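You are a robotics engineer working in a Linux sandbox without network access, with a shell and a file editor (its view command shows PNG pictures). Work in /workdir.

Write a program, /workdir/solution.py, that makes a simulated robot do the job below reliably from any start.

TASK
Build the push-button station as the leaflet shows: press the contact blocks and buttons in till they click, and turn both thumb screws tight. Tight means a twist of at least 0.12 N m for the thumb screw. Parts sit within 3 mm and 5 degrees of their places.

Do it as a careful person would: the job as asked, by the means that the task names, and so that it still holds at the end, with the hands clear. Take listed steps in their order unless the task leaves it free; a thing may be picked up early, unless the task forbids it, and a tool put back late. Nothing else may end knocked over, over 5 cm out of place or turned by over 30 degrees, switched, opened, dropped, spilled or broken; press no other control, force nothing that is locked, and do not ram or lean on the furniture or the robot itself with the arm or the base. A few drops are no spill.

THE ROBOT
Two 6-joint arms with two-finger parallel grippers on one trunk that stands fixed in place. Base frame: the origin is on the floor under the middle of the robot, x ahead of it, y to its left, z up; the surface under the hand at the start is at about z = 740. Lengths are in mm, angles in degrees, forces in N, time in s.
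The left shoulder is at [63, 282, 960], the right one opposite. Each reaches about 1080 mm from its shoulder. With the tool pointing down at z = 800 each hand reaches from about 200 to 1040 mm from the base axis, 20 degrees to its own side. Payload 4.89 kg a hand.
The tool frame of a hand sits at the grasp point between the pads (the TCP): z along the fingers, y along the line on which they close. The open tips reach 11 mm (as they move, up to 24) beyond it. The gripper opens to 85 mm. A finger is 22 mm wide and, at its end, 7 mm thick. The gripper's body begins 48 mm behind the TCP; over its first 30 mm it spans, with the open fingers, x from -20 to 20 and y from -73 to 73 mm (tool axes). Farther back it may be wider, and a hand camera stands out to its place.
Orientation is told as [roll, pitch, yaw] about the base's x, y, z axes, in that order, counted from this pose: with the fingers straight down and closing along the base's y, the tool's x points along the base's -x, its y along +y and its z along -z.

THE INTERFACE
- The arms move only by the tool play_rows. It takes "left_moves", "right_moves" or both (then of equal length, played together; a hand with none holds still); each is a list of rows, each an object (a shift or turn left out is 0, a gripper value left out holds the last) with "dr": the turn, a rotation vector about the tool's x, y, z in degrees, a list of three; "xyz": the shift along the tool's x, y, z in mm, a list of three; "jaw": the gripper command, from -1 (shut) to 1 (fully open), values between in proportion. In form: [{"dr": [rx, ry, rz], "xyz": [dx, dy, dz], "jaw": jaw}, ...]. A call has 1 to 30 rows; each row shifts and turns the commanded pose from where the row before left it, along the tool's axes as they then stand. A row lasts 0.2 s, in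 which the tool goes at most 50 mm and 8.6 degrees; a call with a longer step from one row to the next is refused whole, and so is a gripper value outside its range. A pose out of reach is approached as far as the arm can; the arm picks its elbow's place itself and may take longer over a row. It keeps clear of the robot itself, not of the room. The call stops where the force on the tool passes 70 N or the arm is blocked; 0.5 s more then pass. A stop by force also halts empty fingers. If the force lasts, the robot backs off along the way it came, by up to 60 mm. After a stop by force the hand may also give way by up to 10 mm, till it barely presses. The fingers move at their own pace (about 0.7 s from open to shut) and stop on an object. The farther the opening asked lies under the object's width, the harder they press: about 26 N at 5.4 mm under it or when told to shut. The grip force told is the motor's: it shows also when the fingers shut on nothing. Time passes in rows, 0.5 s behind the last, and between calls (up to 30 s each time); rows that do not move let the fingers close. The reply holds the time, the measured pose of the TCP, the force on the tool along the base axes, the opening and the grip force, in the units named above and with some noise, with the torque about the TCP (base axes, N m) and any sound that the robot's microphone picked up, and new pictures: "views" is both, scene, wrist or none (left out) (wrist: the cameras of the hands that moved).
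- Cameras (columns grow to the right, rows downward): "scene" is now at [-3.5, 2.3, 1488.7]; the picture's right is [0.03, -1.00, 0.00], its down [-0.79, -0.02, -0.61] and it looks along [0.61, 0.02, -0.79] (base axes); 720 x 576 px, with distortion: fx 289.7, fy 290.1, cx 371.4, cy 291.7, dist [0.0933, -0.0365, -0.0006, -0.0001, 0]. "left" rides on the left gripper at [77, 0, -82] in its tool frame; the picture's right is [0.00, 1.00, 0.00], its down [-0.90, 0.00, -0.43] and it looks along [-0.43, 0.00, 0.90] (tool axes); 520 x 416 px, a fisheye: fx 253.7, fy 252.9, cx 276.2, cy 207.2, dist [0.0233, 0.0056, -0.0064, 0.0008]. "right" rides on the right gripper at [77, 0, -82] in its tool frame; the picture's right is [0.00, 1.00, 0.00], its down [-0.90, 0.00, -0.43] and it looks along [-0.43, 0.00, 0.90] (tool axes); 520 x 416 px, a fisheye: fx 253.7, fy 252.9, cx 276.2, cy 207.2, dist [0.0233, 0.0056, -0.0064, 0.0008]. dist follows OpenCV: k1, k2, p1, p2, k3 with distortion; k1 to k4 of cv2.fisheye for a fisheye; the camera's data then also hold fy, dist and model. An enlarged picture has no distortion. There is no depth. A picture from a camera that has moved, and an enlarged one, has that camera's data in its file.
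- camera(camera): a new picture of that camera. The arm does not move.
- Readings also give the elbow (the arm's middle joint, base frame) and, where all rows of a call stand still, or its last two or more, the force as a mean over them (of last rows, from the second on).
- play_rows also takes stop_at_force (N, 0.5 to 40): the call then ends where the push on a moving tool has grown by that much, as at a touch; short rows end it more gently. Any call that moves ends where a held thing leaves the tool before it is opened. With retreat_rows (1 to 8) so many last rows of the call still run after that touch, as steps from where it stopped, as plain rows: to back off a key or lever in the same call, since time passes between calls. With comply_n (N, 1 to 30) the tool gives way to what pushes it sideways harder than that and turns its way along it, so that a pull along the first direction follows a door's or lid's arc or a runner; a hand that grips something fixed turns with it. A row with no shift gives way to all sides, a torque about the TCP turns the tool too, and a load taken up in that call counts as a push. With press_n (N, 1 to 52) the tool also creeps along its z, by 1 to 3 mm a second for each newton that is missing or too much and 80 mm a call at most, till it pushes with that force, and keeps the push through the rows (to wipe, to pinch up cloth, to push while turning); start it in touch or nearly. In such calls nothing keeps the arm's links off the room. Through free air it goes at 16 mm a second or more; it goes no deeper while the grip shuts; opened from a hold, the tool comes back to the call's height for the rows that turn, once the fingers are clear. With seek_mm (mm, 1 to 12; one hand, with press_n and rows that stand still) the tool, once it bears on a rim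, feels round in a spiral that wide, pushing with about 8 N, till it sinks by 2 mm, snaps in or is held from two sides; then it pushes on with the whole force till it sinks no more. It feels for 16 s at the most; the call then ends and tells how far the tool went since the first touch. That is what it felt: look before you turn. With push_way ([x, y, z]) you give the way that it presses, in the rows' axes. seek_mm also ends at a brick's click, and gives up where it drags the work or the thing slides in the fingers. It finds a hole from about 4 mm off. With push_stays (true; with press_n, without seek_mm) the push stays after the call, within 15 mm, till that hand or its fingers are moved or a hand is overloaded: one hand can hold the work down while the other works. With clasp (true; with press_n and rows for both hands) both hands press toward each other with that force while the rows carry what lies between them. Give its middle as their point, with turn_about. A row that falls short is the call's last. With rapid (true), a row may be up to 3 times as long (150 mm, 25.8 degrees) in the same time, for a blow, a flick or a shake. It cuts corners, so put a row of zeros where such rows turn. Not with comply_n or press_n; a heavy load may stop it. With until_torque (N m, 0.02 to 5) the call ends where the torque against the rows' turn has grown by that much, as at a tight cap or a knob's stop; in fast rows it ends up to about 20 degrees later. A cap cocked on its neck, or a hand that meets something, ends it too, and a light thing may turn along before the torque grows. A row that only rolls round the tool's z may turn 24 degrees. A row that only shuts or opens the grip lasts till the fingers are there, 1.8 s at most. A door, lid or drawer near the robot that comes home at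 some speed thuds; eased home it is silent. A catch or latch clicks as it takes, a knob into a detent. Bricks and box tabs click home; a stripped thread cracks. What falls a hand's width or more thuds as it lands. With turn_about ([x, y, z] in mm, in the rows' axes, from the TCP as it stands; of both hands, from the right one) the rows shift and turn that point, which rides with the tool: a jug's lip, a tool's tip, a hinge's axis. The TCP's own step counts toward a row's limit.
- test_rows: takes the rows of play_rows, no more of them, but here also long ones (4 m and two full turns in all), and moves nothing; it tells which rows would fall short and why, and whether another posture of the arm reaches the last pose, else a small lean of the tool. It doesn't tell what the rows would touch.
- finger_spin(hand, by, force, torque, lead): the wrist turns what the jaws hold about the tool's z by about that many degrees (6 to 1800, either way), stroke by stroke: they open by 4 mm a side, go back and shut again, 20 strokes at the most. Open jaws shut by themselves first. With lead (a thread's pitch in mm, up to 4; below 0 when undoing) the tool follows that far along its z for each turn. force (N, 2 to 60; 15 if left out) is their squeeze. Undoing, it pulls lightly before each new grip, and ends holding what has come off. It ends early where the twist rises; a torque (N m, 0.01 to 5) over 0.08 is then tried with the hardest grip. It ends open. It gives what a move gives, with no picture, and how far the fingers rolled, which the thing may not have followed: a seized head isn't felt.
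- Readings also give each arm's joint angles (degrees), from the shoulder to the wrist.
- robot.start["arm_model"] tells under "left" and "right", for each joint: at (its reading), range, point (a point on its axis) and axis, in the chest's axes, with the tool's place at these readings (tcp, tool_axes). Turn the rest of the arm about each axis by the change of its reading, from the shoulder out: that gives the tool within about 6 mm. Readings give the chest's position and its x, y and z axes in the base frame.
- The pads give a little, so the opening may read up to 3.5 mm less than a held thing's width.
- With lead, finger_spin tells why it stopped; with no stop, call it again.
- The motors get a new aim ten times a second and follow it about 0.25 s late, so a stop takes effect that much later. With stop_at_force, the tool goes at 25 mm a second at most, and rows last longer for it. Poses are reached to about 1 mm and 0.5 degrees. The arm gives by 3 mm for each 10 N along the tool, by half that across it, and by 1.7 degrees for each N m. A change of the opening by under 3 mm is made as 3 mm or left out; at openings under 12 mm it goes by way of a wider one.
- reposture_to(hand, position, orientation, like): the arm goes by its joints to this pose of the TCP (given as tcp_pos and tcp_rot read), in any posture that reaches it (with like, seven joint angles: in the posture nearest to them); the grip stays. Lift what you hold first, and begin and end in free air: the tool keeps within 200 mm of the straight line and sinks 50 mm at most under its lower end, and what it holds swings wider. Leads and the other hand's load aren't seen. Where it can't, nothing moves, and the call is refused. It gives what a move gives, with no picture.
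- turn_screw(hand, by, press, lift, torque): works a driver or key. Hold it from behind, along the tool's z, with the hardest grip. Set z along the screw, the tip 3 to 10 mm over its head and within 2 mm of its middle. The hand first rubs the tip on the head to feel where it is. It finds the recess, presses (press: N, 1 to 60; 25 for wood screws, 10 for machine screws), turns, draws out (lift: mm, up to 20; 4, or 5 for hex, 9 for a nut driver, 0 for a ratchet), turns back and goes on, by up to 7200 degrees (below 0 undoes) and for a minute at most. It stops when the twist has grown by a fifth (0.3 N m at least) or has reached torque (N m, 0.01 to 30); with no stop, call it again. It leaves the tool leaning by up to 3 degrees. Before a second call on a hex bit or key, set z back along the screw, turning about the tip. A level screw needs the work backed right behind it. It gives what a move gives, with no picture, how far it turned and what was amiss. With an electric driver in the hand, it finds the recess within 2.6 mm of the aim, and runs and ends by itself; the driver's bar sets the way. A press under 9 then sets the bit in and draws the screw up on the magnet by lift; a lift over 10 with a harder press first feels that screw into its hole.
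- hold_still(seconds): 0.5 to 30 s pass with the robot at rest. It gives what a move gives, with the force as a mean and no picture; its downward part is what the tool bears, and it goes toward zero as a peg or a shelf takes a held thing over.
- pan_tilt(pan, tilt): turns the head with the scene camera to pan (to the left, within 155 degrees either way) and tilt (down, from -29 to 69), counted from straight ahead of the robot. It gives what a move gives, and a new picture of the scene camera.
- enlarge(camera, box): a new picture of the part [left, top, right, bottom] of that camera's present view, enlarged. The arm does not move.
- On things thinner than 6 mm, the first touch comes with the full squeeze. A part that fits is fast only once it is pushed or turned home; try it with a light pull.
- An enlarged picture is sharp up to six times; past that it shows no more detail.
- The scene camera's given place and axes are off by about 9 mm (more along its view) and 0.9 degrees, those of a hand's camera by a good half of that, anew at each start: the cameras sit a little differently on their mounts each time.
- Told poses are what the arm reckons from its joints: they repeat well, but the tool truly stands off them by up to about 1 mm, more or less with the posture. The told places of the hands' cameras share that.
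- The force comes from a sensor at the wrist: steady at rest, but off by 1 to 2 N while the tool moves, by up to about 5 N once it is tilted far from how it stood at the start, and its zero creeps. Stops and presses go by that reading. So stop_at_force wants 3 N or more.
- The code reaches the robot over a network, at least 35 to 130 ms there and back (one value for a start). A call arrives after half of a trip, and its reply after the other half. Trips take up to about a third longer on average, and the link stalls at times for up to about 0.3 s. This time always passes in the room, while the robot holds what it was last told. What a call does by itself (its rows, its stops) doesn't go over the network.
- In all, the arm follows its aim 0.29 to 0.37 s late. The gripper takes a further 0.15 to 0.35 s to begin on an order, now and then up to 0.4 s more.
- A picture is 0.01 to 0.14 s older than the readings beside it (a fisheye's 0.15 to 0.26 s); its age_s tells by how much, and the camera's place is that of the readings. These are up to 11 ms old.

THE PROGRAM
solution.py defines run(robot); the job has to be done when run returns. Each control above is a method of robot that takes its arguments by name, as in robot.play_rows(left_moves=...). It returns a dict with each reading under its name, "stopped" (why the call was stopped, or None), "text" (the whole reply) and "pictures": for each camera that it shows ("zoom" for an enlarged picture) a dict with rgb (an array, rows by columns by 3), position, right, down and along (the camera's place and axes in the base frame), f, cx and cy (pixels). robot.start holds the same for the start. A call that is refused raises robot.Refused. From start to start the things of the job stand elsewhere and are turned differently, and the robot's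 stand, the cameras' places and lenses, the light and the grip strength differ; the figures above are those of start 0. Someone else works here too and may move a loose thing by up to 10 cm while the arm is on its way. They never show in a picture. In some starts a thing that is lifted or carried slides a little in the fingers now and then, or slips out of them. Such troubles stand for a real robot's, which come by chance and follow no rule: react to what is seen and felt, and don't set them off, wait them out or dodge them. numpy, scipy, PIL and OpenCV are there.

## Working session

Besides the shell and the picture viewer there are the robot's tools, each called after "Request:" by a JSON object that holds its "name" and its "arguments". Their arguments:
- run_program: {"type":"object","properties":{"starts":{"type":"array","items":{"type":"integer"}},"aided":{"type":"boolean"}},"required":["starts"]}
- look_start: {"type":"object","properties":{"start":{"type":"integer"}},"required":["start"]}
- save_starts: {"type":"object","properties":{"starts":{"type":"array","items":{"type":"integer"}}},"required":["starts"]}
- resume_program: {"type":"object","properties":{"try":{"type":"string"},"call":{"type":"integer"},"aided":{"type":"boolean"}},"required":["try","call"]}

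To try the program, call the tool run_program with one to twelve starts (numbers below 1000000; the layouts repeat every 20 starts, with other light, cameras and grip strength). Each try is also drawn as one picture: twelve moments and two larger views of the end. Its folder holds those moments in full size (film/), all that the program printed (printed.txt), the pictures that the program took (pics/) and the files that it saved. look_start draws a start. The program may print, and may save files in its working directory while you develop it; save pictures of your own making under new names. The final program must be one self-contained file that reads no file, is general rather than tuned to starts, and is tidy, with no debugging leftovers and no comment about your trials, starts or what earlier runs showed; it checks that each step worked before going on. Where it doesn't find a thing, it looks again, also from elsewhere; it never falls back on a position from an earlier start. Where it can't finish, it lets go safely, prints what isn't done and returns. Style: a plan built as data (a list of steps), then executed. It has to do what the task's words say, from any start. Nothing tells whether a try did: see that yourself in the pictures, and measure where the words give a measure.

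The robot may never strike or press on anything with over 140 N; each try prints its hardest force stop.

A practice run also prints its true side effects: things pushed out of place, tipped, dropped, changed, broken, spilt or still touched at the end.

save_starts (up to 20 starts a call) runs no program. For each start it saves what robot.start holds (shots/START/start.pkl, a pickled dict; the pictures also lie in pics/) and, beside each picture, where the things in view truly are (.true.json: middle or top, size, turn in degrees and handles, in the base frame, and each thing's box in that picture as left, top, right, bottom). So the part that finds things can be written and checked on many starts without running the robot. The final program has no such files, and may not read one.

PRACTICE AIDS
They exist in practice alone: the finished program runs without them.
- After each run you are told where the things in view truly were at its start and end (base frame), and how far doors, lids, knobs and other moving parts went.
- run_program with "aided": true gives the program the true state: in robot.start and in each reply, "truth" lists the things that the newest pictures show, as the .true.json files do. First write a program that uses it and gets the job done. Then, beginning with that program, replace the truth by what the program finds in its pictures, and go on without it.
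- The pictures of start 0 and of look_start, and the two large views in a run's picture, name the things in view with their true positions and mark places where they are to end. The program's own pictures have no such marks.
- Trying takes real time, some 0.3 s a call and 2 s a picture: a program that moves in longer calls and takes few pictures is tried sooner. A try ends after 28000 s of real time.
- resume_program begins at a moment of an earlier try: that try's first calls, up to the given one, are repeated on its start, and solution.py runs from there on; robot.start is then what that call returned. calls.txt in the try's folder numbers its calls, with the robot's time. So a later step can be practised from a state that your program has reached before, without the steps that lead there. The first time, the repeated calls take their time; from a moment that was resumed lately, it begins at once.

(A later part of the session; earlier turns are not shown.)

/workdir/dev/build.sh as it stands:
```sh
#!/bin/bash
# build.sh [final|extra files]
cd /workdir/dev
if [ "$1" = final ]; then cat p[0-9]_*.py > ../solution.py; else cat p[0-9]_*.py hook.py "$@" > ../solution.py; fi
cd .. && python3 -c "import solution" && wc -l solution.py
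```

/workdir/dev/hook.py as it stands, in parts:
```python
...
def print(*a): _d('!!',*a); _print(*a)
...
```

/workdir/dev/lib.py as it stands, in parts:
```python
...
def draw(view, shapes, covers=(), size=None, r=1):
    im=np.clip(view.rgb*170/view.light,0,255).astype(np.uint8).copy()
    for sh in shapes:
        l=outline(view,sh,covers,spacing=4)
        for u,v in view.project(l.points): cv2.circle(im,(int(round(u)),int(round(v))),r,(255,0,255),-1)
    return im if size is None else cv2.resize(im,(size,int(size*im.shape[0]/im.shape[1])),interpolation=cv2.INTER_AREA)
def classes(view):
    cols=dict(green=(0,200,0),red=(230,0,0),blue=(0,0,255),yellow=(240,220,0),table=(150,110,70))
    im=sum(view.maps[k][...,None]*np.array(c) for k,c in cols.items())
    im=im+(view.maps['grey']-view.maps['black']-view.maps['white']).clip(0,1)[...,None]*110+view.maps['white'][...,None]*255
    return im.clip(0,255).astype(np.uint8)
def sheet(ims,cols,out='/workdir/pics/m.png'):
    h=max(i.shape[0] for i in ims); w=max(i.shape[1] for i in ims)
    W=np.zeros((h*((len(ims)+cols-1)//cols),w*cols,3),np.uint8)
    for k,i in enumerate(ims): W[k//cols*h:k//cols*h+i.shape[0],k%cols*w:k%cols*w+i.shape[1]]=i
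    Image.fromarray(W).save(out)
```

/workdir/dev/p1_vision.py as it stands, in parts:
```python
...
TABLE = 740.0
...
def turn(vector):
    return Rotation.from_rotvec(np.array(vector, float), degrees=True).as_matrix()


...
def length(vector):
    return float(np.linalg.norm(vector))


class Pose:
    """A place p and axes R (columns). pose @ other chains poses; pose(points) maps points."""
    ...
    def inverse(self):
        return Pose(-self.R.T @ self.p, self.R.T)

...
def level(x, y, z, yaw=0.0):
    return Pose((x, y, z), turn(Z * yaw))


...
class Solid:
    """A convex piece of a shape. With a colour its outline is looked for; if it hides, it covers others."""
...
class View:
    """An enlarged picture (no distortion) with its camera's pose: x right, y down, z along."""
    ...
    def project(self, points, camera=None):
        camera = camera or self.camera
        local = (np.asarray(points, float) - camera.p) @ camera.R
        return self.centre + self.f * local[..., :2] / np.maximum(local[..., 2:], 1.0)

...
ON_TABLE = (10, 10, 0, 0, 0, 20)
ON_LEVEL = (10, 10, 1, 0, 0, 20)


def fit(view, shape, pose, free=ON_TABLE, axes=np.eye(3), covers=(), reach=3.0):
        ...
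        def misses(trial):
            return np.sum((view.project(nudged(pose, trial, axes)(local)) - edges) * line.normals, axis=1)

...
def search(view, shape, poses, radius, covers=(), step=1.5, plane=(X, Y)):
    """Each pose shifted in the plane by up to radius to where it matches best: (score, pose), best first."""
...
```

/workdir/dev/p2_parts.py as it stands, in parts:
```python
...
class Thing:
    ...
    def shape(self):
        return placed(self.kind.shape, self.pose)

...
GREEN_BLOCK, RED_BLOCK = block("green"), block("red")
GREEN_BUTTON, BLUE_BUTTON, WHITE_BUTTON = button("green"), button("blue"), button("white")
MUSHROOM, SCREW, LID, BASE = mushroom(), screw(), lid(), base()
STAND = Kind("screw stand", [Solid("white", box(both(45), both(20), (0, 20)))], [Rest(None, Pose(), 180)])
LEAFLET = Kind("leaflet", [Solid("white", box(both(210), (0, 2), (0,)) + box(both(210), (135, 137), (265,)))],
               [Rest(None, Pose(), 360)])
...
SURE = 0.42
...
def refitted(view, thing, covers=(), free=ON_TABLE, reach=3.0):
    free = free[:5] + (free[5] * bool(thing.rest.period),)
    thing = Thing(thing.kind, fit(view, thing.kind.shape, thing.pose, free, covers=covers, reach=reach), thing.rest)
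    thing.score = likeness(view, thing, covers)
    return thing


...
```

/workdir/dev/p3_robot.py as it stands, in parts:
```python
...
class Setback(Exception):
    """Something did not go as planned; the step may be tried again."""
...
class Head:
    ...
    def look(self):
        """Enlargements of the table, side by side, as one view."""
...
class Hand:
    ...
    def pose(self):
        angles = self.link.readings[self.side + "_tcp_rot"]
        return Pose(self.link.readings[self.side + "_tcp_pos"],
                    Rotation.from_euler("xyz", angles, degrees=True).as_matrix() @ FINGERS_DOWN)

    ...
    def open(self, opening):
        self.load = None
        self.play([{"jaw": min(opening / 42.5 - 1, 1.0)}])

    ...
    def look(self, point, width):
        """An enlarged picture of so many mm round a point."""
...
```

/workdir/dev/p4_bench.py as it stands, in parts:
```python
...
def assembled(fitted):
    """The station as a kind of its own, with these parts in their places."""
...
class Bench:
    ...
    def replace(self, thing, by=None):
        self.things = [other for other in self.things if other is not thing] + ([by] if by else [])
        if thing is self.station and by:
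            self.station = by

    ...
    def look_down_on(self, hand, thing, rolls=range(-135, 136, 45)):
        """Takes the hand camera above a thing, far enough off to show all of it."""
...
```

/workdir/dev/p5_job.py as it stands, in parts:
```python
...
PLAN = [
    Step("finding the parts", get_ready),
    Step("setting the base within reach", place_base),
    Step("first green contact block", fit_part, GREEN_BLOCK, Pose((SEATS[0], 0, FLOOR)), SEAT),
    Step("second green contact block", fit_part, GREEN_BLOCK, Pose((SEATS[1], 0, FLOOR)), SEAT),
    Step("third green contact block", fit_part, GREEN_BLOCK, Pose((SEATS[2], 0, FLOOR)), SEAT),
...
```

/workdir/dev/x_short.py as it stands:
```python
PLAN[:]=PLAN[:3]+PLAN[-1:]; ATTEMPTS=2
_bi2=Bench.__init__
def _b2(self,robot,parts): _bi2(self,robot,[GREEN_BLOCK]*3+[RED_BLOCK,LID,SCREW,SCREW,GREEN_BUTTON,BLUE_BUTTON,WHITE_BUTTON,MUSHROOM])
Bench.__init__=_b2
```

```bash
cd /workdir && cat dev/p3_robot.py
```

```text
# ---------------------------------------------------------------- the robot

class Setback(Exception):
    """Something did not go as planned; the step may be tried again."""


class Unreachable(Setback):
    """This hand cannot get there."""


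class Link:
    """The robot, its newest readings and the sounds heard since they were last cleared."""

    def __init__(self, robot):
        self.robot, self.readings, self.sounds = robot, dict(robot.start), ""

    def call(self, control, **arguments):
        try:
            reply = getattr(self.robot, control)(**arguments)
        except self.robot.Refused as refusal:
            raise Setback(f"{control} was refused: {refusal}") from None
        self.readings.update(reply)
        self.sounds += str(reply.get("heard", ""))
        return reply


def camera_of(picture):
    axes = np.column_stack([picture["right"], picture["down"], picture["along"]])
    return Pose(picture["position"], Rotation.from_matrix(axes).as_matrix())


class Head:
    """The scene camera, turned to the table."""

    def __init__(self, link):
        self.link, self.error, self.view = link, Pose(), None
        self.whole = link.call("pan_tilt", pan=0, tilt=55)["pictures"]["scene"]

    def look(self):
        """Enlargements of the table, side by side, as one view."""
        whole = self.whole
        local = camera_of(whole).inverse()(box(WORK_X, WORK_Y, (TABLE,)))
        uv = (whole["cx"], whole["cy"]) + whole["f"] * local[:, :2] / local[:, 2:]
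        size = np.array(whole["rgb"].shape[1::-1])
        low, high = np.maximum(uv.min(axis=0) - 8, 0), np.minimum(uv.max(axis=0) + 8, size)
        middle = (low[0] + high[0]) / 2
        tiles = [self.link.call("enlarge", camera="scene", box=[int(a), int(low[1]), int(b), int(high[1])])["pictures"]["zoom"]
                 for a, b in ((low[0], middle + 6), (middle - 6, high[0]))]
        first = tiles[0]
        zoom = first["f"] / tiles[1]["f"]
        shift = np.array([first["cx"], first["cy"]]) - zoom * np.array([tiles[1]["cx"], tiles[1]["cy"]])
        canvas = (int(shift[0] + zoom * tiles[1]["rgb"].shape[1]), first["rgb"].shape[0])
        rgb = cv2.warpAffine(tiles[1]["rgb"], np.column_stack([zoom * np.eye(2), shift]), canvas, borderMode=cv2.BORDER_REPLICATE)
        seam = int(shift[0] + first["rgb"].shape[1]) // 2
        rgb[:, :seam] = first["rgb"][:, :seam]
        self.view = View(dict(first, rgb=rgb), camera_of(first) @ self.error, table_tint(rgb))
        return self.view

    def correct(self, pairs):
        """Learns how the camera sits on its mount from things it placed, paired with where a hand camera found them."""
        pixels = np.vstack([self.view.project(seen.pose(seen.kind.shape[0].points)) for seen, _ in pairs])
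        points = np.vstack([found.pose(found.kind.shape[0].points) for _, found in pairs])

        def misses(change):
            camera = self.view.camera @ Pose(change[:3], turn(change[3:]))
            return np.append(self.view.project(points, camera) - pixels, change / (9, 9, 12, 0.9, 0.9, 0.9))

        change = least_squares(misses, np.zeros(6), loss="soft_l1").x
        self.error = self.error @ Pose(change[:3], turn(change[3:]))


WORK_X, WORK_Y = (225.0, 900.0), (-540.0, 540.0)
SHOULDER, WRIST_BEHIND, WRIST_ASIDE = (60.0, 420.0), 242.0, 134.0


class Hand:
    """One arm with its gripper and camera. load is the thing it holds, with its pose in the tool frame."""

    def __init__(self, link, side):
        self.link, self.side, self.load = link, side, None
        self.sign = 1 if side == "left" else -1
        self.shoulder = np.array(SHOULDER) * (1, self.sign)
        self.home = Pose((400, 310 * self.sign, 1280), tool_axes(0))
        self.whole = link.robot.start["pictures"][side]
        self.mount = self.pose.inverse() @ camera_of(self.whole)
        self.tint = table_tint(self.whole["rgb"])

    @property
    def pose(self):
        angles = self.link.readings[self.side + "_tcp_rot"]
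        return Pose(self.link.readings[self.side + "_tcp_pos"],
                    Rotation.from_euler("xyz", angles, degrees=True).as_matrix() @ FINGERS_DOWN)

    @property
    def opening(self):
        return float(self.link.readings[self.side + "_gripper_width"])

    @property
    def held(self):
        """The load as a thing in the base frame."""
        return Thing(self.load.kind, self.pose @ self.load.pose, self.load.rest)

    def span(self, point):
        return length(point[:2] - self.shoulder)

    def solids(self, opening=None):
        shape = fingers(round(self.opening if opening is None else opening)) + BODY
        return shape + ([s for s in self.load.shape if s.colour and not s.flat and not s.bore] if self.load else [])

    def room(self, pose, points, opening=None):
        """How near the hand and its load would come to these points, up to 30 mm."""
        local = pose.inverse()(points)
        local = local[(np.abs(local - (0, 0, -110)) < (165, 130, 230)).all(axis=1)]
        return min(solid.distance(local).min(initial=30.0) for solid in self.solids(opening))

    def wrist(self, pose):
        """A pose's lean from straight down, its yaw, and its roll from the middle of the wrist's range."""
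        axis = np.cross(-Z, pose.R[:, 2])
        lean = axis / max(length(axis), 1e-9) * np.degrees(np.arctan2(length(axis), -pose.R[2, 2]))
        out = pose(Z * -WRIST_BEHIND)[:2] - self.shoulder
        middle = bearing(out) + self.sign * np.degrees(np.arcsin(min(WRIST_ASIDE / length(out), 1)))
        roll = wrap(Pose(R=turn(-lean) @ pose.R).yaw - middle)
        return lean, middle + roll, roll

    def course(self, way, step, swing, first=None):
        """Poses from the present one along the way, so that the wrist stays within its range."""
        poses = [first or self.pose]
        for goal in way:
            start = poses[-1]
            (lean0, yaw0, _), (lean1, yaw1, _) = self.wrist(start), self.wrist(goal)
            count = int(max(length(goal.p - start.p) / step, np.hypot(yaw1 - yaw0, length(lean1 - lean0)) / swing)) + 1
            poses += [Pose(start.p + t * (goal.p - start.p), turn(lean0 + t * (lean1 - lean0)) @ tool_axes(yaw0 + t * (yaw1 - yaw0)))
                      for t in np.arange(1, count + 1) / count]
        return poses

    def rows(self, way, step=45.0, swing=8.0):
        poses = self.course(way, step, swing)
        steps = [a.inverse() @ b for a, b in zip(poses, poses[1:])]
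        return [{"xyz": step.p.tolist(), "dr": turn_of(step.R).tolist()} for step in steps]

    def can_follow(self, way):
        reply = self.link.call("test_rows", **{self.side + "_moves": self.rows(way, 150, 40)[:30]})
        return "fall short" not in reply["text"]

    def play(self, rows, **options):
        """Plays rows; returns why they were stopped, or None."""
        for first in range(0, len(rows), 30):
            stopped = self.link.call("play_rows", **{self.side + "_moves": rows[first:first + 30]}, **options)["stopped"]
            if self.load and not self.holds(self.load.kind.grips[self.load.rest.grip].width):
                name, self.load = self.load.kind.name, None
                raise Setback(f"the {name} slipped out of the {self.side} hand")
            if stopped:
                return stopped
        return None

    def holds(self, width):
        return width - min(4.5, 0.7 * width) < self.opening < width + 3

    def follow(self, way, within=1.5, opening=None, step=45.0):
        """Goes through free air along the way and ends at rest, within so many mm of its last pose if it can."""
        for _ in range(3):
            rows = self.rows(way, step) + [{}]
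            if opening is not None:
                rows[0]["jaw"] = opening / 42.5 - 1
            stopped = self.play(rows)
            if stopped:
                raise Setback(f"the {self.side} hand was held up: {stopped}")
            way, miss = way[-1:], way[-1].inverse() @ self.pose
            if length(miss.p) < within and length(turn_of(miss.R)) < max(within, 0.6):
                return
        if length(miss.p) > 4 or length(turn_of(miss.R)) > 3:
            raise Unreachable(f"the {self.side} hand does not get there")

    def feel(self, goal, force=6.0):
        """Goes slowly to the goal or till it touches; returns how far it stayed short."""
        self.play(self.rows([goal], step=4.0) + [{}], stop_at_force=force)
        return length(self.pose.p - goal.p)

    def press(self, force, seek=None):
        """Pushes along the fingers; with seek it first feels round for the way in."""
        self.play([{}] * (2 if seek else 10), press_n=force, **({"seek_mm": seek} if seek else {}))

    def open(self, opening):
        self.load = None
        self.play([{"jaw": min(opening / 42.5 - 1, 1.0)}])

    def shut(self):
        self.play([{"jaw": -1.0}])

    def take(self, thing):
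        """Shuts on a thing with the grip of its rest, which centres it between the fingers."""
        grip = thing.kind.grips[thing.rest.grip]
        self.shut()
        if not self.holds(grip.width):
            found = self.opening
            self.open(max(found, grip.width) + 10)
            raise Setback(f"the fingers met {found:.0f} mm instead of the {thing.kind.name}")
        tips = self.pose.inverse() @ thing.pose @ grip.tips
        pitch = np.degrees(np.arctan2(tips.R[0, 2], tips.R[2, 2]))
        squared = Pose(tips.p * (1, 0, 1), turn(Y * pitch) @ turn(Z * (180 if tips.R[1, 1] < 0 else 0)))
        self.load = Thing(thing.kind, squared @ grip.tips.inverse(), thing.rest)

    def look(self, point, width):
        """An enlarged picture of so many mm round a point."""
        camera = self.pose @ self.mount
        local = camera.inverse()(point)
        aside = max(length(local[:2]), 1e-6)
        middle = (self.whole["cx"], self.whole["cy"]) + self.whole["f"] * np.arctan2(aside, local[2]) * local[:2] / aside
        size = np.array(self.whole["rgb"].shape[1::-1])
        half = min(self.whole["f"] * np.arctan(width / 2 / length(local)), size.min() / 2 - 1)
        middle = np.clip(middle, half, size - half)
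        picture = self.link.call("enlarge", camera=self.side, box=[int(v) for v in (*(middle - half), *(middle + half))])
        covers = placed(fingers(round(self.opening)) + BODY[:1], self.pose)
        return View(picture["pictures"]["zoom"], camera, self.tint, covers)

    def check_load(self, view):
        """Measures how the load sits; it can slide along the pads and turn between them."""
        kind, tool = self.load.kind, self.pose
        pivot = tool @ Pose(Z * (tip_of(self.opening) - 6))
        shape = placed(kind.shape, pivot.inverse() @ self.held.pose)

        def sitting(start):
            found = fit(view, shape, start, (3, 0.4, 2, 0.3, 4, 0.3), tool.R, reach=2.0)
            thing = Thing(kind, found @ pivot.inverse() @ self.held.pose, self.load.rest)
            thing.score = likeness(view, thing)
            return thing

        starts = search(view, shape, [pivot @ Pose(R=turn(Y * pitch)) for pitch in range(-30, 31, 10)], 10,
                        plane=tool.R.T[::2])
        unmoved = sitting(pivot)
        best = max((sitting(start) for _, start in starts[:2]), key=lambda thing: thing.score, default=unmoved)
        if best.score < unmoved.score + 0.05:
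            best = unmoved
        if best.score < 0.25:
            raise Setback(f"the {kind.name} does not sit in the fingers as it should")
        self.load.pose = tool.inverse() @ best.pose
```

```bash
cd /workdir && cat dev/p4_bench.py
```

```text
# ---------------------------------------------------------------- the table

CARRY_HEIGHTS = (68.0, 100.0, 160.0)
SPAN = (300.0, 880.0)
HALF_TURN = Pose(R=turn(Z * 180))


def assembled(fitted):
    """The station as a kind of its own, with these parts in their places."""
    parts = [solid for kind, place in fitted for solid in placed(kind.shape, place)]
    if not any(kind is LID for kind, _ in fitted):
        return Kind("station", BASE.shape + parts, BASE.rests, BASE.grips)
    outside = [solid for solid in parts if solid.points[:, 2].max() > 40]
    return Kind("station", outside + BASE.shape[:2] + [Solid(None, BASE.shape[0].points)], BASE.rests, BASE.grips)


def tool_for(thing, grip):
    """The TCP's pose at which the fingers hold the thing by this grip."""
    return thing.pose @ grip.tips @ Pose(Z * -tip_of(grip.width))


class Bench:
    """The robot and what it knows of the things on the table."""

    def __init__(self, robot, parts):
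        self.link = Link(robot)
        self.hands = [Hand(self.link, "left"), Hand(self.link, "right")]
        self.head = Head(self.link)
        self.loose, self.fitted = Counter(parts), []
        self.station, self.things, self.doubts = None, [], []
        self.edge, self.clutter = None, np.empty((0, 3))

    def other(self, hand):
        return self.hands[hand is self.hands[0]]

    def handiest(self, point):
        """Both hands, the one that gets to the point more easily first."""
        return sorted(self.hands, key=lambda hand: hand.span(point) + 2000 * (hand.span(point) < SPAN[0] - 20))

    def replace(self, thing, by=None):
        self.things = [other for other in self.things if other is not thing] + ([by] if by else [])
        if thing is self.station and by:
            self.station = by

    def add_to_station(self, kind, place):
        self.loose[kind] -= 1
        self.fitted.append((kind, place))
        self.replace(self.station, Thing(assembled(self.fitted), self.station.pose))

    # -- looking

    def survey(self):
        """Takes the hands out of the way and finds everything with the scene camera."""
        for hand in self.hands:
            self.park(hand)
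        view = self.head.look()
        corners = tuple(zip(WORK_X, WORK_Y))
        bare = ndimage.binary_opening(laid_out(view, view.maps["table"], area_between(*corners), 0) > 0.5, np.ones((15, 15)))
        if bare.sum() < 100:
            raise Setback("the table is not in sight")
        self.edge = ConvexHull(area_between(*corners).cells[bare]).equations
        area = area_between(*corners, self.edge)

        known = []
        for thing in self.things:
            covers = [solid for other in self.things if other is not thing and other.near(thing.middle, 45) for solid in other.shape]
            again = refitted(view, thing, covers)
            if again.score > SURE - 0.2 * (thing.kind is LEAFLET) and length(again.middle - thing.middle) < 6:
                known.append(thing)
        if not any(thing.kind is LEAFLET for thing in known):
            poses = [level(760, 0, TABLE, yaw) for yaw in range(-120, -59, 5)]
            known += [refitted(view, Thing(LEAFLET, pose), reach=10)
                      for score, pose in search(view, LEAFLET.shape, poses, 300, step=10)[:1] if score > 0.25]
        station = self.station.kind if self.station else assembled([])
        wanted = Counter([station, STAND]) + self.loose
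        order = ("yellow", "grey", "green", "red", "blue", "white", "black")
        missing = wanted - Counter(thing.kind for thing in known)
        missing = dict(sorted(missing.items(), key=lambda item: (order.index(item[0].colour), not item[0].oblong)))
        self.things = known + find(view, missing, area, known, doubts=self.doubts)
        self.station = next((thing for thing in self.things if thing.kind is station), self.station)
        if self.station is None:
            raise Setback("the base is not in sight")
        self.replace(self.station, self.station)

        unknown = (1 - view.maps["table"]) * (1 - silhouette(view, [s for thing in self.things for s in thing.shape], 9))
        inside = Area(area.cells, ndimage.binary_erosion(area.usable, iterations=6))
        cells = area.cells[::2, ::2][ndimage.binary_opening(laid_out(view, unknown, inside, 15) > 0.6, np.ones((4, 4)))[::2, ::2]]
        self.clutter = np.vstack([np.column_stack([cells, np.full(len(cells), TABLE + z)]) for z in (10, 30, 50, 70)])

    def look_down_on(self, hand, thing, rolls=range(-135, 136, 45)):
        """Takes the hand camera above a thing, far enough off to show all of it."""
        size = thing.kind.patch[0]
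        middle = hand.wrist(Pose(thing.middle, tool_axes(0)))
        options = []
        for roll in rolls:
            axes = tool_axes(middle[1] - middle[2] + roll)
            for ahead in (60 - 0.15 * size, 0):
                point = np.append(thing.middle[:2], max(thing.middle[2], TABLE + 20) + 50 + 0.3 * size + 30 * bool(hand.load))
                options.append([Pose(point - ahead * axes[:, 0], axes)])
        self.go(hand, options, None if hand.load else 85, costs=[0, 150] * len(rolls))

    def measure(self, hand, thing, within=30.0):
        """Finds a thing again with the hand's camera, from where the hand stands."""
        size = thing.kind.patch[0]
        view = hand.look(thing.middle, size + 2 * within + 30)
        reach = size / 2 + within + 15
        area = area_between(thing.middle[:2] - reach, thing.middle[:2] + reach, self.edge)
        others = [other for other in self.things if other is not thing and other.near(thing.middle, reach + 30)]
        wanted = {**{kind: 0 for kind in +self.loose}, thing.kind: 1}
        found = find(view, wanted, area, others, hand.held.shape if hand.load else ())
        if not found:
            self.doubts.append(thing)
            self.replace(thing)
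            raise Setback(f"the {thing.kind.name} is not where it was seen")
        self.replace(thing, found[0])
        return found[0], view

    def calibrate(self, hand, thing):
        """Learns how the hand's camera sits on its mount by viewing one thing from three sides."""
        sights, corners = [], thing.kind.shape[0].points
        for rolls in ((0, 30, -30), (115, 90, 140), (-115, -90, -140)):
            self.look_down_on(hand, thing, rolls)
            thing, view = self.measure(hand, thing, 40)
            for reach in (4, 2):
                pose = refitted(view, thing if reach > 2 else Thing(thing.kind, pose), free=(10, 10, 10, 2, 2, 5), reach=reach).pose
            sights.append((hand.pose @ hand.mount, (view.camera.inverse() @ pose)(corners)))

        def misses(x):
            error, true = Pose(x[:3], turn(x[3:6])), (thing.pose @ level(x[6], x[7], 0, x[8]))(corners)
            return np.append([(camera @ error)(seen) - true for camera, seen in sights], x[:6] / (12, 12, 12, 1, 1, 1))

        x = least_squares(misses, np.zeros(9)).x
        if np.sqrt(np.mean(misses(x) ** 2)) > 1.2:
            raise Setback(f"the views of the {thing.kind.name} do not agree")
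        hand.mount = hand.mount @ Pose(x[:3], turn(x[3:6]))
        found = Thing(thing.kind, thing.pose @ level(x[6], x[7], 0, x[8]))
        self.replace(thing, found)
        return found

    # -- moving

    def obstacles(self, ignore=None):
        return np.vstack([self.clutter] + [thing.skin for thing in self.things if thing is not ignore])

    def route(self, hand, goal):
        """A way to the goal: up, across above all things, round the leaflet if need be, and down."""
        start, points = hand.pose, self.obstacles()
        if length((goal.p - start.p)[:2]) < 12 and length(turn_of(start.R.T @ goal.R)) < 8:
            return [goal]
        lowest = max(solid.points[:, 2].max() for solid in hand.solids())
        ways = []
        for height in CARRY_HEIGHTS:
            up, over = (pose.shifted(Z * max(TABLE + height + lowest - pose.p[2], 0)) for pose in (start, goal))
            back = [pose.shifted(X * min(560 - pose.p[0], 0)) for pose in (up, over)]
            for way in ([up, over], [up, *back, over]):
                room = min(hand.room(pose, points, 85) for pose in hand.course(way[1:], 15, 12, up))
                if room > 12:
                    return way + [goal]
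                ways.append((room, way + [goal]))
        return max(ways, key=lambda entry: entry[0])[1]

    def go(self, hand, options, opening=None, ignore=None, costs=None, within=1.5):
        """Each option is a list of poses to take in turn. Goes to the first pose of the best; returns its number."""
        points, yaw = self.obstacles(ignore), hand.wrist(hand.pose)[1]
        ranked = []
        for number, poses in enumerate(options):
            room = min(hand.room(pose, points, opening) for pose in poses)
            roll = max(abs(hand.wrist(pose)[2]) for pose in poses)
            cost = 40 * max(10 - room, 0) + 3 * max(roll - 125, 0) + abs(hand.wrist(poses[0])[1] - yaw) / 3
            if room > -1 and roll < 168:
                ranked.append((cost + (costs[number] if costs else 0), number))
        for _, number in sorted(ranked)[:12]:
            way = self.route(hand, options[number][0])
            if hand.can_follow(way + options[number][1:]):
                hand.follow(way, within, opening)
                return number
        raise Unreachable(f"the {hand.side} hand has no clear way there")

    def park(self, hand):
        if length(hand.pose.p - hand.home.p) > 20:
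            hand.follow(self.route(hand, hand.home), within=4)

    def back_off(self, hand, by=35.0):
        """Draws the hand back along its fingers."""
        hand.follow([hand.pose @ Pose(Z * -by)], within=3, step=12)

    def release(self, hand, by=35.0):
        hand.open(hand.opening + 7)
        self.back_off(hand, by)

    # -- handling

    def pick(self, hand, thing):
        self.look_down_on(hand, thing)
        thing, _ = self.measure(hand, thing)
        grip = thing.kind.grips[thing.rest.grip]
        yaws = (0,) if thing.rest.period else range(0, 180, 15)
        holds = [(Thing(thing.kind, Pose(thing.pose.p, turn(Z * yaw) @ thing.pose.R), thing.rest), flip)
                 for yaw in yaws for flip in (Pose(), HALF_TURN)]
        rise = Z * (max(thing.skin[:, 2].max() + 15, TABLE + 52) - (thing.pose @ grip.tips).p[2])
        goals = [tool_for(hold, grip) @ flip for hold, flip in holds]
        hold, flip = holds[self.go(hand, [[goal.shifted(rise), goal] for goal in goals], grip.width + 12, thing)]

        view = hand.look(thing.middle, thing.kind.patch[0] + 60)
        covers = [solid for other in self.things if other.kind is STAND for solid in other.shape]
        hold = refitted(view, hold, covers)
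        if hold.score < SURE:
            self.replace(thing)
            raise Setback(f"the {thing.kind.name} has been moved")
        goal = tool_for(hold, grip) @ flip
        hand.follow([goal.shifted(rise)], within=0.8)
        self.replace(thing)
        if hand.feel(goal) > 2:
            raise Setback(f"the fingers met something beside the {thing.kind.name}")
        hand.take(hold)
        hand.follow([hand.pose.shifted(Z * 30)], within=3, step=10)

    def look_at_load(self, hand):
        hand.check_load(hand.look(hand.held.middle, hand.load.kind.patch[0] + 45))

    def hand_over(self, giver):
        """Stands a lying part up by passing it to the other hand, which takes it by its top."""
        taker, kind = self.other(giver), giver.load.kind
        inward, up = np.array([[0, -giver.sign, -1], [0, -giver.sign, 1]]) / np.sqrt(2)
        axes = np.column_stack([inward, np.cross(up, inward), up])
        points = self.obstacles()
        spots = [np.array([x, y, TABLE + z]) for x in range(360, 601, 40) for y in range(-200, 201, 40) for z in (75, 130)]
        costs = [8 * (spot[2] - TABLE) + length(spot[:2] - giver.pose.p[:2]) / 4
                 + 8 * max(70 - np.linalg.norm(points[:, :2] - spot[:2], axis=1).min(), 0)
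                 + 6 * max(150 - np.linalg.norm(self.station.skin[:, :2] - spot[:2], axis=1).min(), 0)
                 + 6 * max((self.edge[:, :2] @ spot[:2] + self.edge[:, 2]).max() + 150, 0) for spot in spots]
        best = np.argsort(costs)[:30]
        self.go(giver, [[Pose(spots[k], axes) @ Pose(-kind.middle) @ giver.load.pose.inverse()] for k in best],
                costs=[costs[k] for k in best])
        self.look_at_load(giver)

        part = Thing(kind, giver.held.pose, next(rest for rest in kind.rests if rest.grip == "top"))
        grip = kind.grips["top"]
        goals = [tool_for(part, grip) @ flip for flip in (Pose(), HALF_TURN)]
        number = self.go(taker, [[goal @ Pose(Z * -70), goal] for goal in goals], grip.width + 13)
        taker.follow([goals[number] @ Pose(Z * -25)], within=0.8, step=15)
        if taker.feel(goals[number]) > 2:
            raise Setback(f"the {taker.side} hand did not get round the {kind.name}")
        taker.take(part)
        self.release(giver, 55)
        self.park(giver)
        return taker

    def fetch(self, kind):
        """Gets a part of this kind into a hand, upright; returns that hand."""
        hand = next((hand for hand in self.hands if hand.load), None) or self.pick_any(kind)
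        return hand if hand.load.rest.grip == "top" else self.hand_over(hand)

    def pick_any(self, kind):
        things = [thing for thing in self.things if thing.kind is kind]
        trouble = Setback(f"the {kind.name} is not in sight")
        for thing in sorted(things, key=lambda thing: length(thing.middle - self.station.middle)):
            for hand in self.handiest(thing.middle):
                self.park(self.other(hand))
                try:
                    self.pick(hand, min((t for t in self.things if t.kind is kind), key=lambda t: length(t.middle - thing.middle)))
                    return hand
                except Unreachable as reason:
                    trouble = reason
        raise trouble

    def free_places(self, thing, suits):
        """Poses on the bare table to which a thing could be moved, the best first."""
        points, places = self.obstacles(thing), []
        tree, rim_points = cKDTree(points[points[:, 2] < TABLE + 60, :2]), (thing.skin - thing.pose.p)[::5]
        for x, y in itertools.product(range(300, 761, 20), range(-400, 401, 20)):
            for yaw in (0, 12, -12, 25, -25, 45, -45, 68, -68, 90) if thing.kind.oblong else (0,):
                pose = Pose((x, y, thing.pose.p[2]), turn(Z * yaw) @ thing.pose.R)
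                if suits(pose):
                    foot = (rim_points @ turn(Z * yaw).T)[:, :2] + (x, y)
                    room = min(tree.query(foot, distance_upper_bound=40)[0].min(), 40,
                               -(foot @ self.edge[:, :2].T + self.edge[:, 2]).max() - 25)
                    if room > 14:
                        places.append((length(pose.p - thing.pose.p) + 3 * abs(yaw) - 12 * room, pose))
        return [pose for _, pose in sorted(places, key=lambda entry: entry[0])[:12]]

    def set_down(self, hand, places=None):
        """Puts the load on the table, in one of these poses or on the nearest free spot."""
        load = hand.load
        if places is None:
            lying = Thing(load.kind, level(*hand.held.middle[:2], TABLE, hand.pose.yaw) @ load.rest.pose)
            lying.pose = lying.pose.shifted(Z * (TABLE - lying.skin[:, 2].min()))
            places = self.free_places(lying, lambda pose: SPAN[0] < hand.span(pose.p) < SPAN[1])
        options = [[(place @ load.pose.inverse()).shifted(Z * z) for z in (55, 0)] for place in places]
        number = self.go(hand, options, None)
        hand.feel(options[number][1].shifted(Z * -3), 5)
        thing = hand.held
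        self.release(hand, 60)
        return thing
```

```bash
cd /workdir && cat dev/p5_job.py; cut -c1-260 runs/016_start0/dbg.txt
```

```text
# ---------------------------------------------------------------- the steps

TIGHT, THREAD = 0.22, 0.8
ATTEMPTS = 8

Step = namedtuple("Step", "title action kind place joint", defaults=(None, None, None))
# mouth: how far above its place a part meets the rim; slack: where it comes to rest before it is secured;
# hover: from where its place is viewed; yaws: the ways round that it fits.
Joint = namedtuple("Joint", "mouth slack hover yaws secure")


def get_ready(bench, step, again):
    """Finds the parts and learns how the three cameras sit."""
    bench.things = []
    bench.survey()
    targets = [bench.station] + [thing for thing in bench.things if thing.kind is LID]
    if len(targets) < 2:
        raise Setback("the lid is not in sight")
    targets = min((targets, targets[::-1]), key=lambda pair: max(hand.span(t.middle) for hand, t in zip(bench.hands, pair)))
    pairs = []
    for hand, target in zip(bench.hands, targets):
        bench.park(bench.other(hand))
        pairs.append((target, bench.calibrate(hand, target)))
    bench.head.correct([(seen, found) for seen, found in pairs if length(seen.middle - found.middle) < 45] or pairs)
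    bench.things = [found for _, found in pairs]


def place_base(bench, step, again):
    """Moves the base only if a hand could not work all over it."""
    def workable(pose):
        holes = pose([(x, 0, DECK) for x in HOLES])
        return (all(SPAN[0] < hand.span(hole) < SPAN[1] for hand in bench.hands for hole in holes)
                and not any(thing.kind is LEAFLET and thing.near(hole + Z * 100, 100) for thing in bench.things for hole in holes))

    for hand in bench.hands:
        if hand.load:
            bench.set_down(hand)
    bench.survey()
    if not workable(bench.station.pose):
        places = bench.free_places(bench.station, workable)
        if not places:
            raise Setback("there is no free spot for the base")
        hand = bench.pick_any(bench.station.kind)
        bench.replace(bench.station, bench.set_down(hand, places))
        bench.survey()
        if not workable(bench.station.pose):
            raise Setback("the base is not yet within reach")


def sight_station(bench, hand, view):
    """The station's exact pose in this view."""
    covers, station = hand.held.shape if hand.load else (), bench.station
    poses = [station.pose @ Pose(R=turn(Z * yaw)) for yaw in (-2, 0, 2)]
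    starts = search(view, station.kind.shape, poses, 9, covers)
    found = refitted(view, Thing(station.kind, starts[0][1] if starts else station.pose), covers, ON_LEVEL, 2.0)
    if found.score < 0.3:
        raise Setback("the station is not where it was seen")
    bench.replace(station, Thing(station.kind, level(*found.pose.p[:2], TABLE, found.pose.yaw)))
    return found.pose


def hover(bench, hand, step, sitting):
    """Takes the hand above a part's place and looks; sitting is the part's pose in the hand. Returns the place."""
    places = [step.place @ Pose(R=turn(Z * yaw)) for yaw in step.joint.yaws]
    goals = [bench.station.pose @ place @ sitting.inverse() for place in places]
    aside = Y * 68 * (step.kind is LID and hand.load is not None)
    options = [[(goal @ Pose(aside)).shifted(Z * step.joint.hover), goal.shifted(Z * step.joint.mouth)] for goal in goals]
    place = places[bench.go(hand, options, None, bench.station)]
    return place, look_at_place(bench, hand, step)


def look_at_place(bench, hand, step):
    middle = (bench.station.pose @ step.place)(step.kind.middle)
    if hand.load:
        middle = (middle + hand.held.middle) / 2
    return hand.look(middle, 100 + step.kind.patch[0] * 1.3)


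def insert(bench, hand, step):
    """Lines the held part up with its place and lowers it in as far as it goes freely."""
    joint = step.joint
    place, view = hover(bench, hand, step, hand.load.pose)
    hand.check_load(view)
    goal = sight_station(bench, hand, view) @ place @ hand.load.pose.inverse()
    if length(hand.wrist(goal)[0]) > 25:
        bench.set_down(hand)
        raise Setback(f"the {step.kind.name} sits too askew in the fingers")
    hand.follow([goal.shifted(Z * (joint.mouth + 20))], within=1.5, step=20)
    hand.follow([goal.shifted(Z * (joint.mouth + 3))], within=0.4, step=10)
    hand.feel(goal.shifted(Z * -2), 5)

    def on_rim():
        return hand.pose.p[2] - goal.p[2] > joint.slack + max(1.6, (joint.mouth - joint.slack) / 4)

    if on_rim():
        hand.press(7, seek=3)
    if on_rim():
        raise Setback(f"the {step.kind.name} did not go in")


def misfit(bench, hand, step):
    """Looks how a part sits: (mm aside, mm too high, degrees askew), or None if it is not about there."""
    if hand.load:
        view = look_at_place(bench, hand, step)
        hand.check_load(view)
        home, part = sight_station(bench, hand, view) @ step.place, hand.held
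    else:
        _, view = hover(bench, hand, step, tool_for(Thing(step.kind, Pose()), step.kind.grips["top"]).inverse())
        home = sight_station(bench, hand, view) @ step.place if step.kind is not LID else bench.station.pose @ step.place
        rest = next(rest for rest in step.kind.rests if rest.grip == "top")
        covers = [solid for solid in bench.station.shape if step.kind is not LID]
        parts = [refitted(view, Thing(step.kind, home.shifted(Z * z), rest), covers, (1, 1, 3, 2, 2, 2), 2.0)
                 for z in (0, step.joint.slack + 3)]
        part = max(parts, key=lambda thing: thing.score)
        if part.score < 0.3:
            return None
    offset = home.inverse() @ part.pose
    return length(offset.p[:2]), offset.p[2], np.degrees(np.arccos(min(offset.R[2, 2], 1)))


def sits(measured, height):
    return measured is not None and measured[0] < 2.0 and measured[1] < height and measured[2] < 4


def snap_in(bench, hand, step):
    """Presses a part home: in the grip, and if no click comes, with the shut finger tips on its top."""
    def clicked():
        return any(sound in bench.link.sounds for sound in ("snap", "click"))

    if hand.load:
        for seek in (None, 3):
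            if not clicked():
                hand.press(19, seek)
        if not clicked() and not sits(misfit(bench, hand, step), step.joint.slack + 1.6):
            raise Setback(f"the {step.kind.name} is stuck on the rim")
        bench.release(hand)
    if not clicked():
        if not sits(misfit(bench, hand, step), step.joint.slack + 2):
            raise Setback(f"the {step.kind.name} does not stand in its place")
        top = (bench.station.pose @ step.place)(Z * step.kind.skin[:, 2].max())
        goal = Pose(top + Z * tip_of(0), tool_axes(hand.pose.yaw))
        hand.shut()
        hand.follow([goal.shifted(Z * 8)], within=0.6, step=15)
        hand.feel(goal.shifted(Z * -3), 5)
        hand.press(36)
        bench.back_off(hand)
        hand.open(step.kind.grips["top"].width + 10)


def lay_on(bench, hand, step):
    if hand.load:
        hand.press(8)
        bench.release(hand)


def tighten(bench, hand, step):
    """Turns a thumb screw down with the fingers till the twist is there."""
    if hand.load:
        bench.release(hand)
    if not sits(misfit(bench, hand, step), step.joint.slack + 3):
        raise Setback("the thumb screw is not in its hole")
    width = step.kind.grips["top"].width
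    point = (bench.station.pose @ step.place)(Z * (22 + tip_of(width)))
    hand.follow([Pose(point + Z * 20, tool_axes(hand.pose.yaw))], within=0.6, opening=width + 10)
    if hand.feel(Pose(point, tool_axes(hand.pose.yaw))) > 2:
        raise Setback("the fingers did not get round the thumb screw")
    for _ in range(6):
        hand.follow([Pose(point, tool_axes(hand.pose.yaw))], within=0.6)
        stopped = bench.link.call("finger_spin", hand=hand.side, by=1080, torque=TIGHT, lead=THREAD)["stopped"]
        if stopped:
            break
    bench.back_off(hand)
    if "torque asked" not in (stopped or ""):
        raise Setback(f"the thumb screw did not come tight: {stopped or 'it keeps turning'}")


def fit_part(bench, step, again):
    """Fetches a part, puts it into its place, secures it and checks how it sits."""
    hand, there = next((hand for hand in bench.hands if hand.load), None), False
    bench.link.sounds = ""
    if hand is None:
        bench.survey()
        if again:
            hand = bench.handiest((bench.station.pose @ step.place).p)[0]
            hand.open(step.kind.grips["top"].width + 10)
            there = sits(misfit(bench, hand, step), step.joint.slack + 2)
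    elif hand.load.rest.grip == "top":
        bench.look_down_on(hand, bench.station)
        bench.measure(hand, bench.station, 110)
    if not there:
        hand = bench.fetch(step.kind)
        insert(bench, hand, step)
    step.joint.secure(bench, hand, step)
    if not sits(misfit(bench, hand, step), 2.0):
        raise Setback(f"the {step.kind.name} does not sit right")
    bench.add_to_station(step.kind, step.place)


def clear_away(bench, step, again):
    for hand in bench.hands:
        if hand.load:
            bench.set_down(hand)
        bench.park(hand)


def recover(bench):
    """Frees the hands from whatever they touch, the empty one first."""
    for hand in sorted(bench.hands, key=lambda hand: hand.load is not None):
        if hand.load and not hand.holds(hand.load.kind.grips[hand.load.rest.grip].width):
            hand.load = None
        if hand.pose.p[2] < TABLE + 160:
            bench.back_off(hand, 45)


SEAT = Joint(mouth=4.3, slack=1.2, hover=45, yaws=(0, 180), secure=snap_in)
POSTS = Joint(mouth=22, slack=0, hover=55, yaws=(0,), secure=lay_on)
BOSS = Joint(mouth=16, slack=4.8, hover=42, yaws=range(0, 360, 45), secure=tighten)
BORE = Joint(mouth=14, slack=1.2, hover=46, yaws=(90, 270, 70, 110, 250, 290), secure=snap_in)

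PLAN = [
    Step("finding the parts", get_ready),
    Step("setting the base within reach", place_base),
    Step("first green contact block", fit_part, GREEN_BLOCK, Pose((SEATS[0], 0, FLOOR)), SEAT),
    Step("second green contact block", fit_part, GREEN_BLOCK, Pose((SEATS[1], 0, FLOOR)), SEAT),
    Step("third green contact block", fit_part, GREEN_BLOCK, Pose((SEATS[2], 0, FLOOR)), SEAT),
    Step("red contact block", fit_part, RED_BLOCK, Pose((SEATS[3], 0, FLOOR)), SEAT),
    Step("lid", fit_part, LID, Pose((0, 0, RIM)), POSTS),
    Step("first thumb screw", fit_part, SCREW, Pose((HOLES[0], 0, DECK - 16)), BOSS),
    Step("second thumb screw", fit_part, SCREW, Pose((HOLES[1], 0, DECK - 16)), BOSS),
    Step("green button", fit_part, GREEN_BUTTON, Pose((SEATS[0], 0, DECK - 14)), BORE),
    Step("blue button", fit_part, BLUE_BUTTON, Pose((SEATS[1], 0, DECK - 14)), BORE),
    Step("white button", fit_part, WHITE_BUTTON, Pose((SEATS[2], 0, DECK - 14)), BORE),
    Step("mushroom button", fit_part, MUSHROOM, Pose((SEATS[3], 0, DECK - 14)), BORE),
    Step("taking the hands away", clear_away),
]


def carry_out(bench, step):
    """Tries a step till it has worked; tells whether it has."""
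    for attempt in range(ATTEMPTS):
        try:
            if attempt:
                recover(bench)
            step.action(bench, step, attempt > 0)
            return True
        except Setback as setback:
            print(f"{step.title}: {setback}")
    return False


def run(robot):
    bench = Bench(robot, [step.kind for step in PLAN if step.kind])
    for number, step in enumerate(PLAN):
        if not carry_out(bench, step):
            carry_out(bench, PLAN[-1])
            print("Not done:", ", ".join(step.title for step in PLAN[number:-1]) or step.title)
            return
    print("The station is built.")
   6.6   view 0 survey
   6.6 survey  -> None <leaflet None [898.8, -1.2, 872.5] y-90.3 s0.86> <lid top [728.8, -13.6, 753.0] y63.3 s0.66> <green block side [393.7, 142.3, 747.0] y95.4 s0.88> <green block side [400.6, 68.8, 747.0] y77.8 s0.85> <green button top [487.9, 9.2, 769.9] y
  13.7   view 1 measure
  13.7 !! finding the parts: the station is not where it was seen
  20.6   view 2 survey
  20.6 survey  -> None <leaflet None [898.8, -1.3, 872.5] y-90.3 s0.86> <lid top [728.8, -13.6, 753.0] y63.3 s0.66> <green block side [393.8, 142.3, 747.0] y95.3 s0.88> <green block side [400.6, 68.7, 747.0] y77.8 s0.85> <green button top [487.9, 9.2, 769.9] y
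  28.6   view 3 measure
  28.6 measure  left <station top [572.4, 60.1, 751.0] y99.0 s0.94> 40 -> [<station top [564.7, 53.3, 751.0] y98.1 s0.43> ]  (1.1s)
  33.0   view 4 measure
  33.0 measure  left <station top [564.7, 53.3, 751.0] y98.1 s0.43> 40 -> [<station top [564.3, 49.1, 751.0] y99.1 s0.47> ]  (1.6s)
  40.9   view 5 measure
  40.9 !! finding the parts: the station is not where it was seen
  40.9 carry_out  finding the parts -> False  (13.4s)
  46.4 carry_out  taking the hands away -> True  
  46.4 !! Not done: finding the parts, setting the base within reach, first green contact block
```

```bash
cd /workdir && cat >> dev/lib.py <<'EOF'
KINDS={k.name:k for k in [GREEN_BLOCK,RED_BLOCK,GREEN_BUTTON,BLUE_BUTTON,WHITE_BUTTON,MUSHROOM,SCREW,LID,BASE,STAND,LEAFLET]}
def loadviews(run):
    if not os.path.exists(run): run=glob.glob(f'/workdir/runs/{run}*')[0]
    return pickle.load(open(run+'/views.pkl','rb'))
def mkview(r):
    rgb=cv2.imdecode(r['jpg'],1)[...,::-1]
    return View(dict(rgb=rgb,f=r['f'],cx=r['cx'],cy=r['cy']),Pose(*r['cam']),r['tint'],[Solid(None,p) for p in r['covers']])
def kindof(name,r):
    if name=='station': return assembled([(s.kind,s.place) for s in PLAN if s.kind][:r['fitted']])
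    return KINDS[name]
def thingof(f,r):
    k=kindof(f[0],r); return Thing(k,Pose(f[2],f[3]),next(x for x in k.rests if x.grip==f[1]),f[4])
def drawcovers(view,im):
    for s in view.covers:
        h=cv2.convexHull(np.clip(view.project(s.points),-1e4,1e4).astype(np.int32)); cv2.polylines(im,[h],True,(0,255,255),1)
    return im
EOF
cat > dev/show.py <<'EOF'
# show.py run n1,n2 [size] [c]: views with best fits
import sys; exec(open('/workdir/dev/lib.py').read())
V=loadviews(sys.argv[1]); ns=[int(x) for x in sys.argv[2].split(',')]; size=int(sys.argv[3]) if len(sys.argv)>3 else 420
mode=sys.argv[4] if len(sys.argv)>4 else ''
ims=[]
for n in ns:
    r=V[n]; v=mkview(r); best=[]
    for f in sorted(r['fits'],key=lambda f:-f[4]):
        t=thingof(f,r)
        if all(length(t.middle-o.middle)>15 or (o.kind.name!=t.kind.name and (o.kind.oblong or t.kind.oblong)) for o in best): best.append(t)
    print(n,r['who'],v.size,[(t.kind.name,t.rest.grip,round(t.score,2)) for t in best][:16])
    im=drawcovers(v,draw(v,[t.shape for t in best] if 'n' not in mode else []))
    cv2.putText(im,str(n),(5,25),0,0.9,(255,255,0),2)
    rs=lambda im: cv2.resize(im,(size,int(size*im.shape[0]/im.shape[1])),interpolation=cv2.INTER_AREA)
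    ims.append(rs(im))
    if 'c' in mode: ims.append(rs(classes(v)))
sheet(ims,max(1,min(len(ims),1400//size)))
EOF
python3 dev/show.py 016 1,3,4,5 350 c
```

```text
1 measure [520 520] [('station', 'top', 0.42), ('station', 'top', 0.2)]
3 measure [520 520] [('station', 'top', 0.88), ('station', 'top', 0.21)]
4 measure [520 520] [('station', 'top', 0.92), ('station', 'top', 0.25)]
5 measure [520 520] [('station', 'top', 0.42), ('station', 'top', 0.26)]
```

View /workdir/pics/m.png

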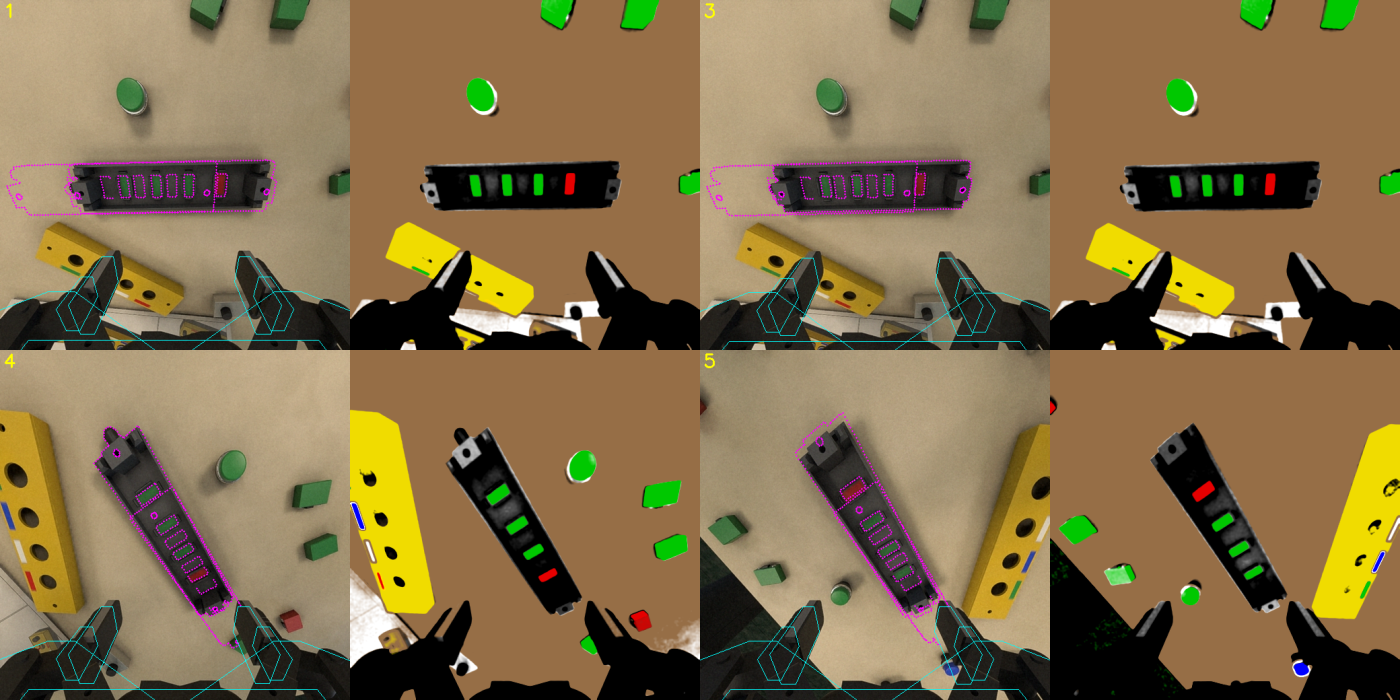

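```bash
cd /workdir && python3 - <<'EOF'
import re
s=open('dev/p4_bench.py').read()
old=s[s.index("        sights, corners = [], thing.kind.shape[0].points"):s.index("        def misses(x):")]
new='''        sights, corners = [], thing.kind.shape[0].points
        for rolls in ((0, 30, -30), (115, 90, 140), (-115, -90, -140)):
            self.look_down_on(hand, thing, rolls)
            view = hand.look(thing.middle, thing.kind.patch[0] + 100)
            poses = [thing.pose @ Pose(R=turn(Z * (half + off))) for half in (0, 180) for off in (-3, 0, 3)]
            matches = [Thing(thing.kind, pose) for _, pose in search(view, thing.kind.shape, poses, 40, step=2.5)[:4]]
            for reach in (6, 2):
                matches = [refitted(view, match, free=ANYHOW, reach=reach) for match in matches]
            best = max(matches, key=lambda match: match.score, default=None)
            if best is None or best.score < SURE:
                raise Setback(f"the {thing.kind.name} is not where it was seen")
            sights.append((view.camera, (view.camera.inverse() @ best.pose)(corners)))
        start = level(*best.pose.p[:2], TABLE, best.pose.yaw)

'''
s=s.replace(old,new).replace("(thing.pose @ level(x[6], x[7], 0, x[8]))(corners)","(start @ level(x[6], x[7], 0, x[8]))(corners)").replace("Thing(thing.kind, thing.pose @ level(x[6], x[7], 0, x[8]))","Thing(thing.kind, start @ level(x[6], x[7], 0, x[8]))")
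open('dev/p4_bench.py','w').write(s)
s=open('dev/p1_vision.py').read()
s=s.replace("ON_LEVEL = (10, 10, 1, 0, 0, 20)\n","ON_LEVEL = (10, 10, 1, 0, 0, 20)\nANYHOW = (10, 10, 10, 2, 2, 5)\n")
open('dev/p1_vision.py','w').write(s)
EOF
dev/build.sh x_short.py
```

```text
1487 solution.py
```

Request:
{"name": "run_program", "arguments": {"starts": [0], "aided": true}}

```text
start 0: the program ran to its end; ended at 121 s after 66 calls; force stops 0; side effects: none; picture: runs/017_start0/film.png
truly, at the start (base frame, mm): station base middle [569.0, 43.0, 762.0], turned 98.0 degrees; station lid middle [722.0, -23.0, 753.0], turned 63.0 degrees; contact block middle [398.0, 67.0, 747.0], turned 76.0 degrees; push button middle [483.0, 2.0, 756.0], turned 165.0 degrees; contact block middle [390.0, 140.0, 747.0], turned 94.0 degrees; push button middle [593.0, -217.0, 756.0], turned -136.0 degrees; contact block middle [532.0, 277.0, 747.0], turned -151.0 degrees; push button middle [699.0, -268.0, 756.0], turned 133.0 degrees; contact block middle [444.0, 257.0, 747.0], turned 6.0 degrees; mushroom button middle [450.0, -248.0, 762.0], turned -17.0 degrees; thumb screw middle [769.0, 222.0, 759.0], turned 100.0 degrees; thumb screw middle [777.0, 173.0, 759.0], turned 100.0 degrees; screw stand middle [773.0, 198.0, 750.0], turned -80.0 degrees; stick box middle [440.0, -525.0, 754.0], turned -90.0 degrees
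truly, at the end (base frame, mm): station base middle [566.0, 41.0, 762.0], turned 98.0 degrees; station lid middle [722.0, -23.0, 753.0], turned 63.0 degrees; contact block middle [573.0, -13.0, 758.0], turned 99.0 degrees; push button middle [483.0, 2.0, 756.0], turned 165.0 degrees; contact block middle [390.0, 140.0, 747.0], turned 94.0 degrees; push button middle [593.0, -217.0, 756.0], turned -136.0 degrees; contact block middle [532.0, 277.0, 747.0], turned -151.0 degrees; push button middle [699.0, -268.0, 756.0], turned 133.0 degrees; contact block middle [444.0, 257.0, 747.0], turned 6.0 degrees; mushroom button middle [450.0, -248.0, 762.0], turned -17.0 degrees; thumb screw middle [769.0, 222.0, 759.0], turned 100.0 degrees; thumb screw middle [777.0, 173.0, 759.0], turned 100.0 degrees
The station is built.
```

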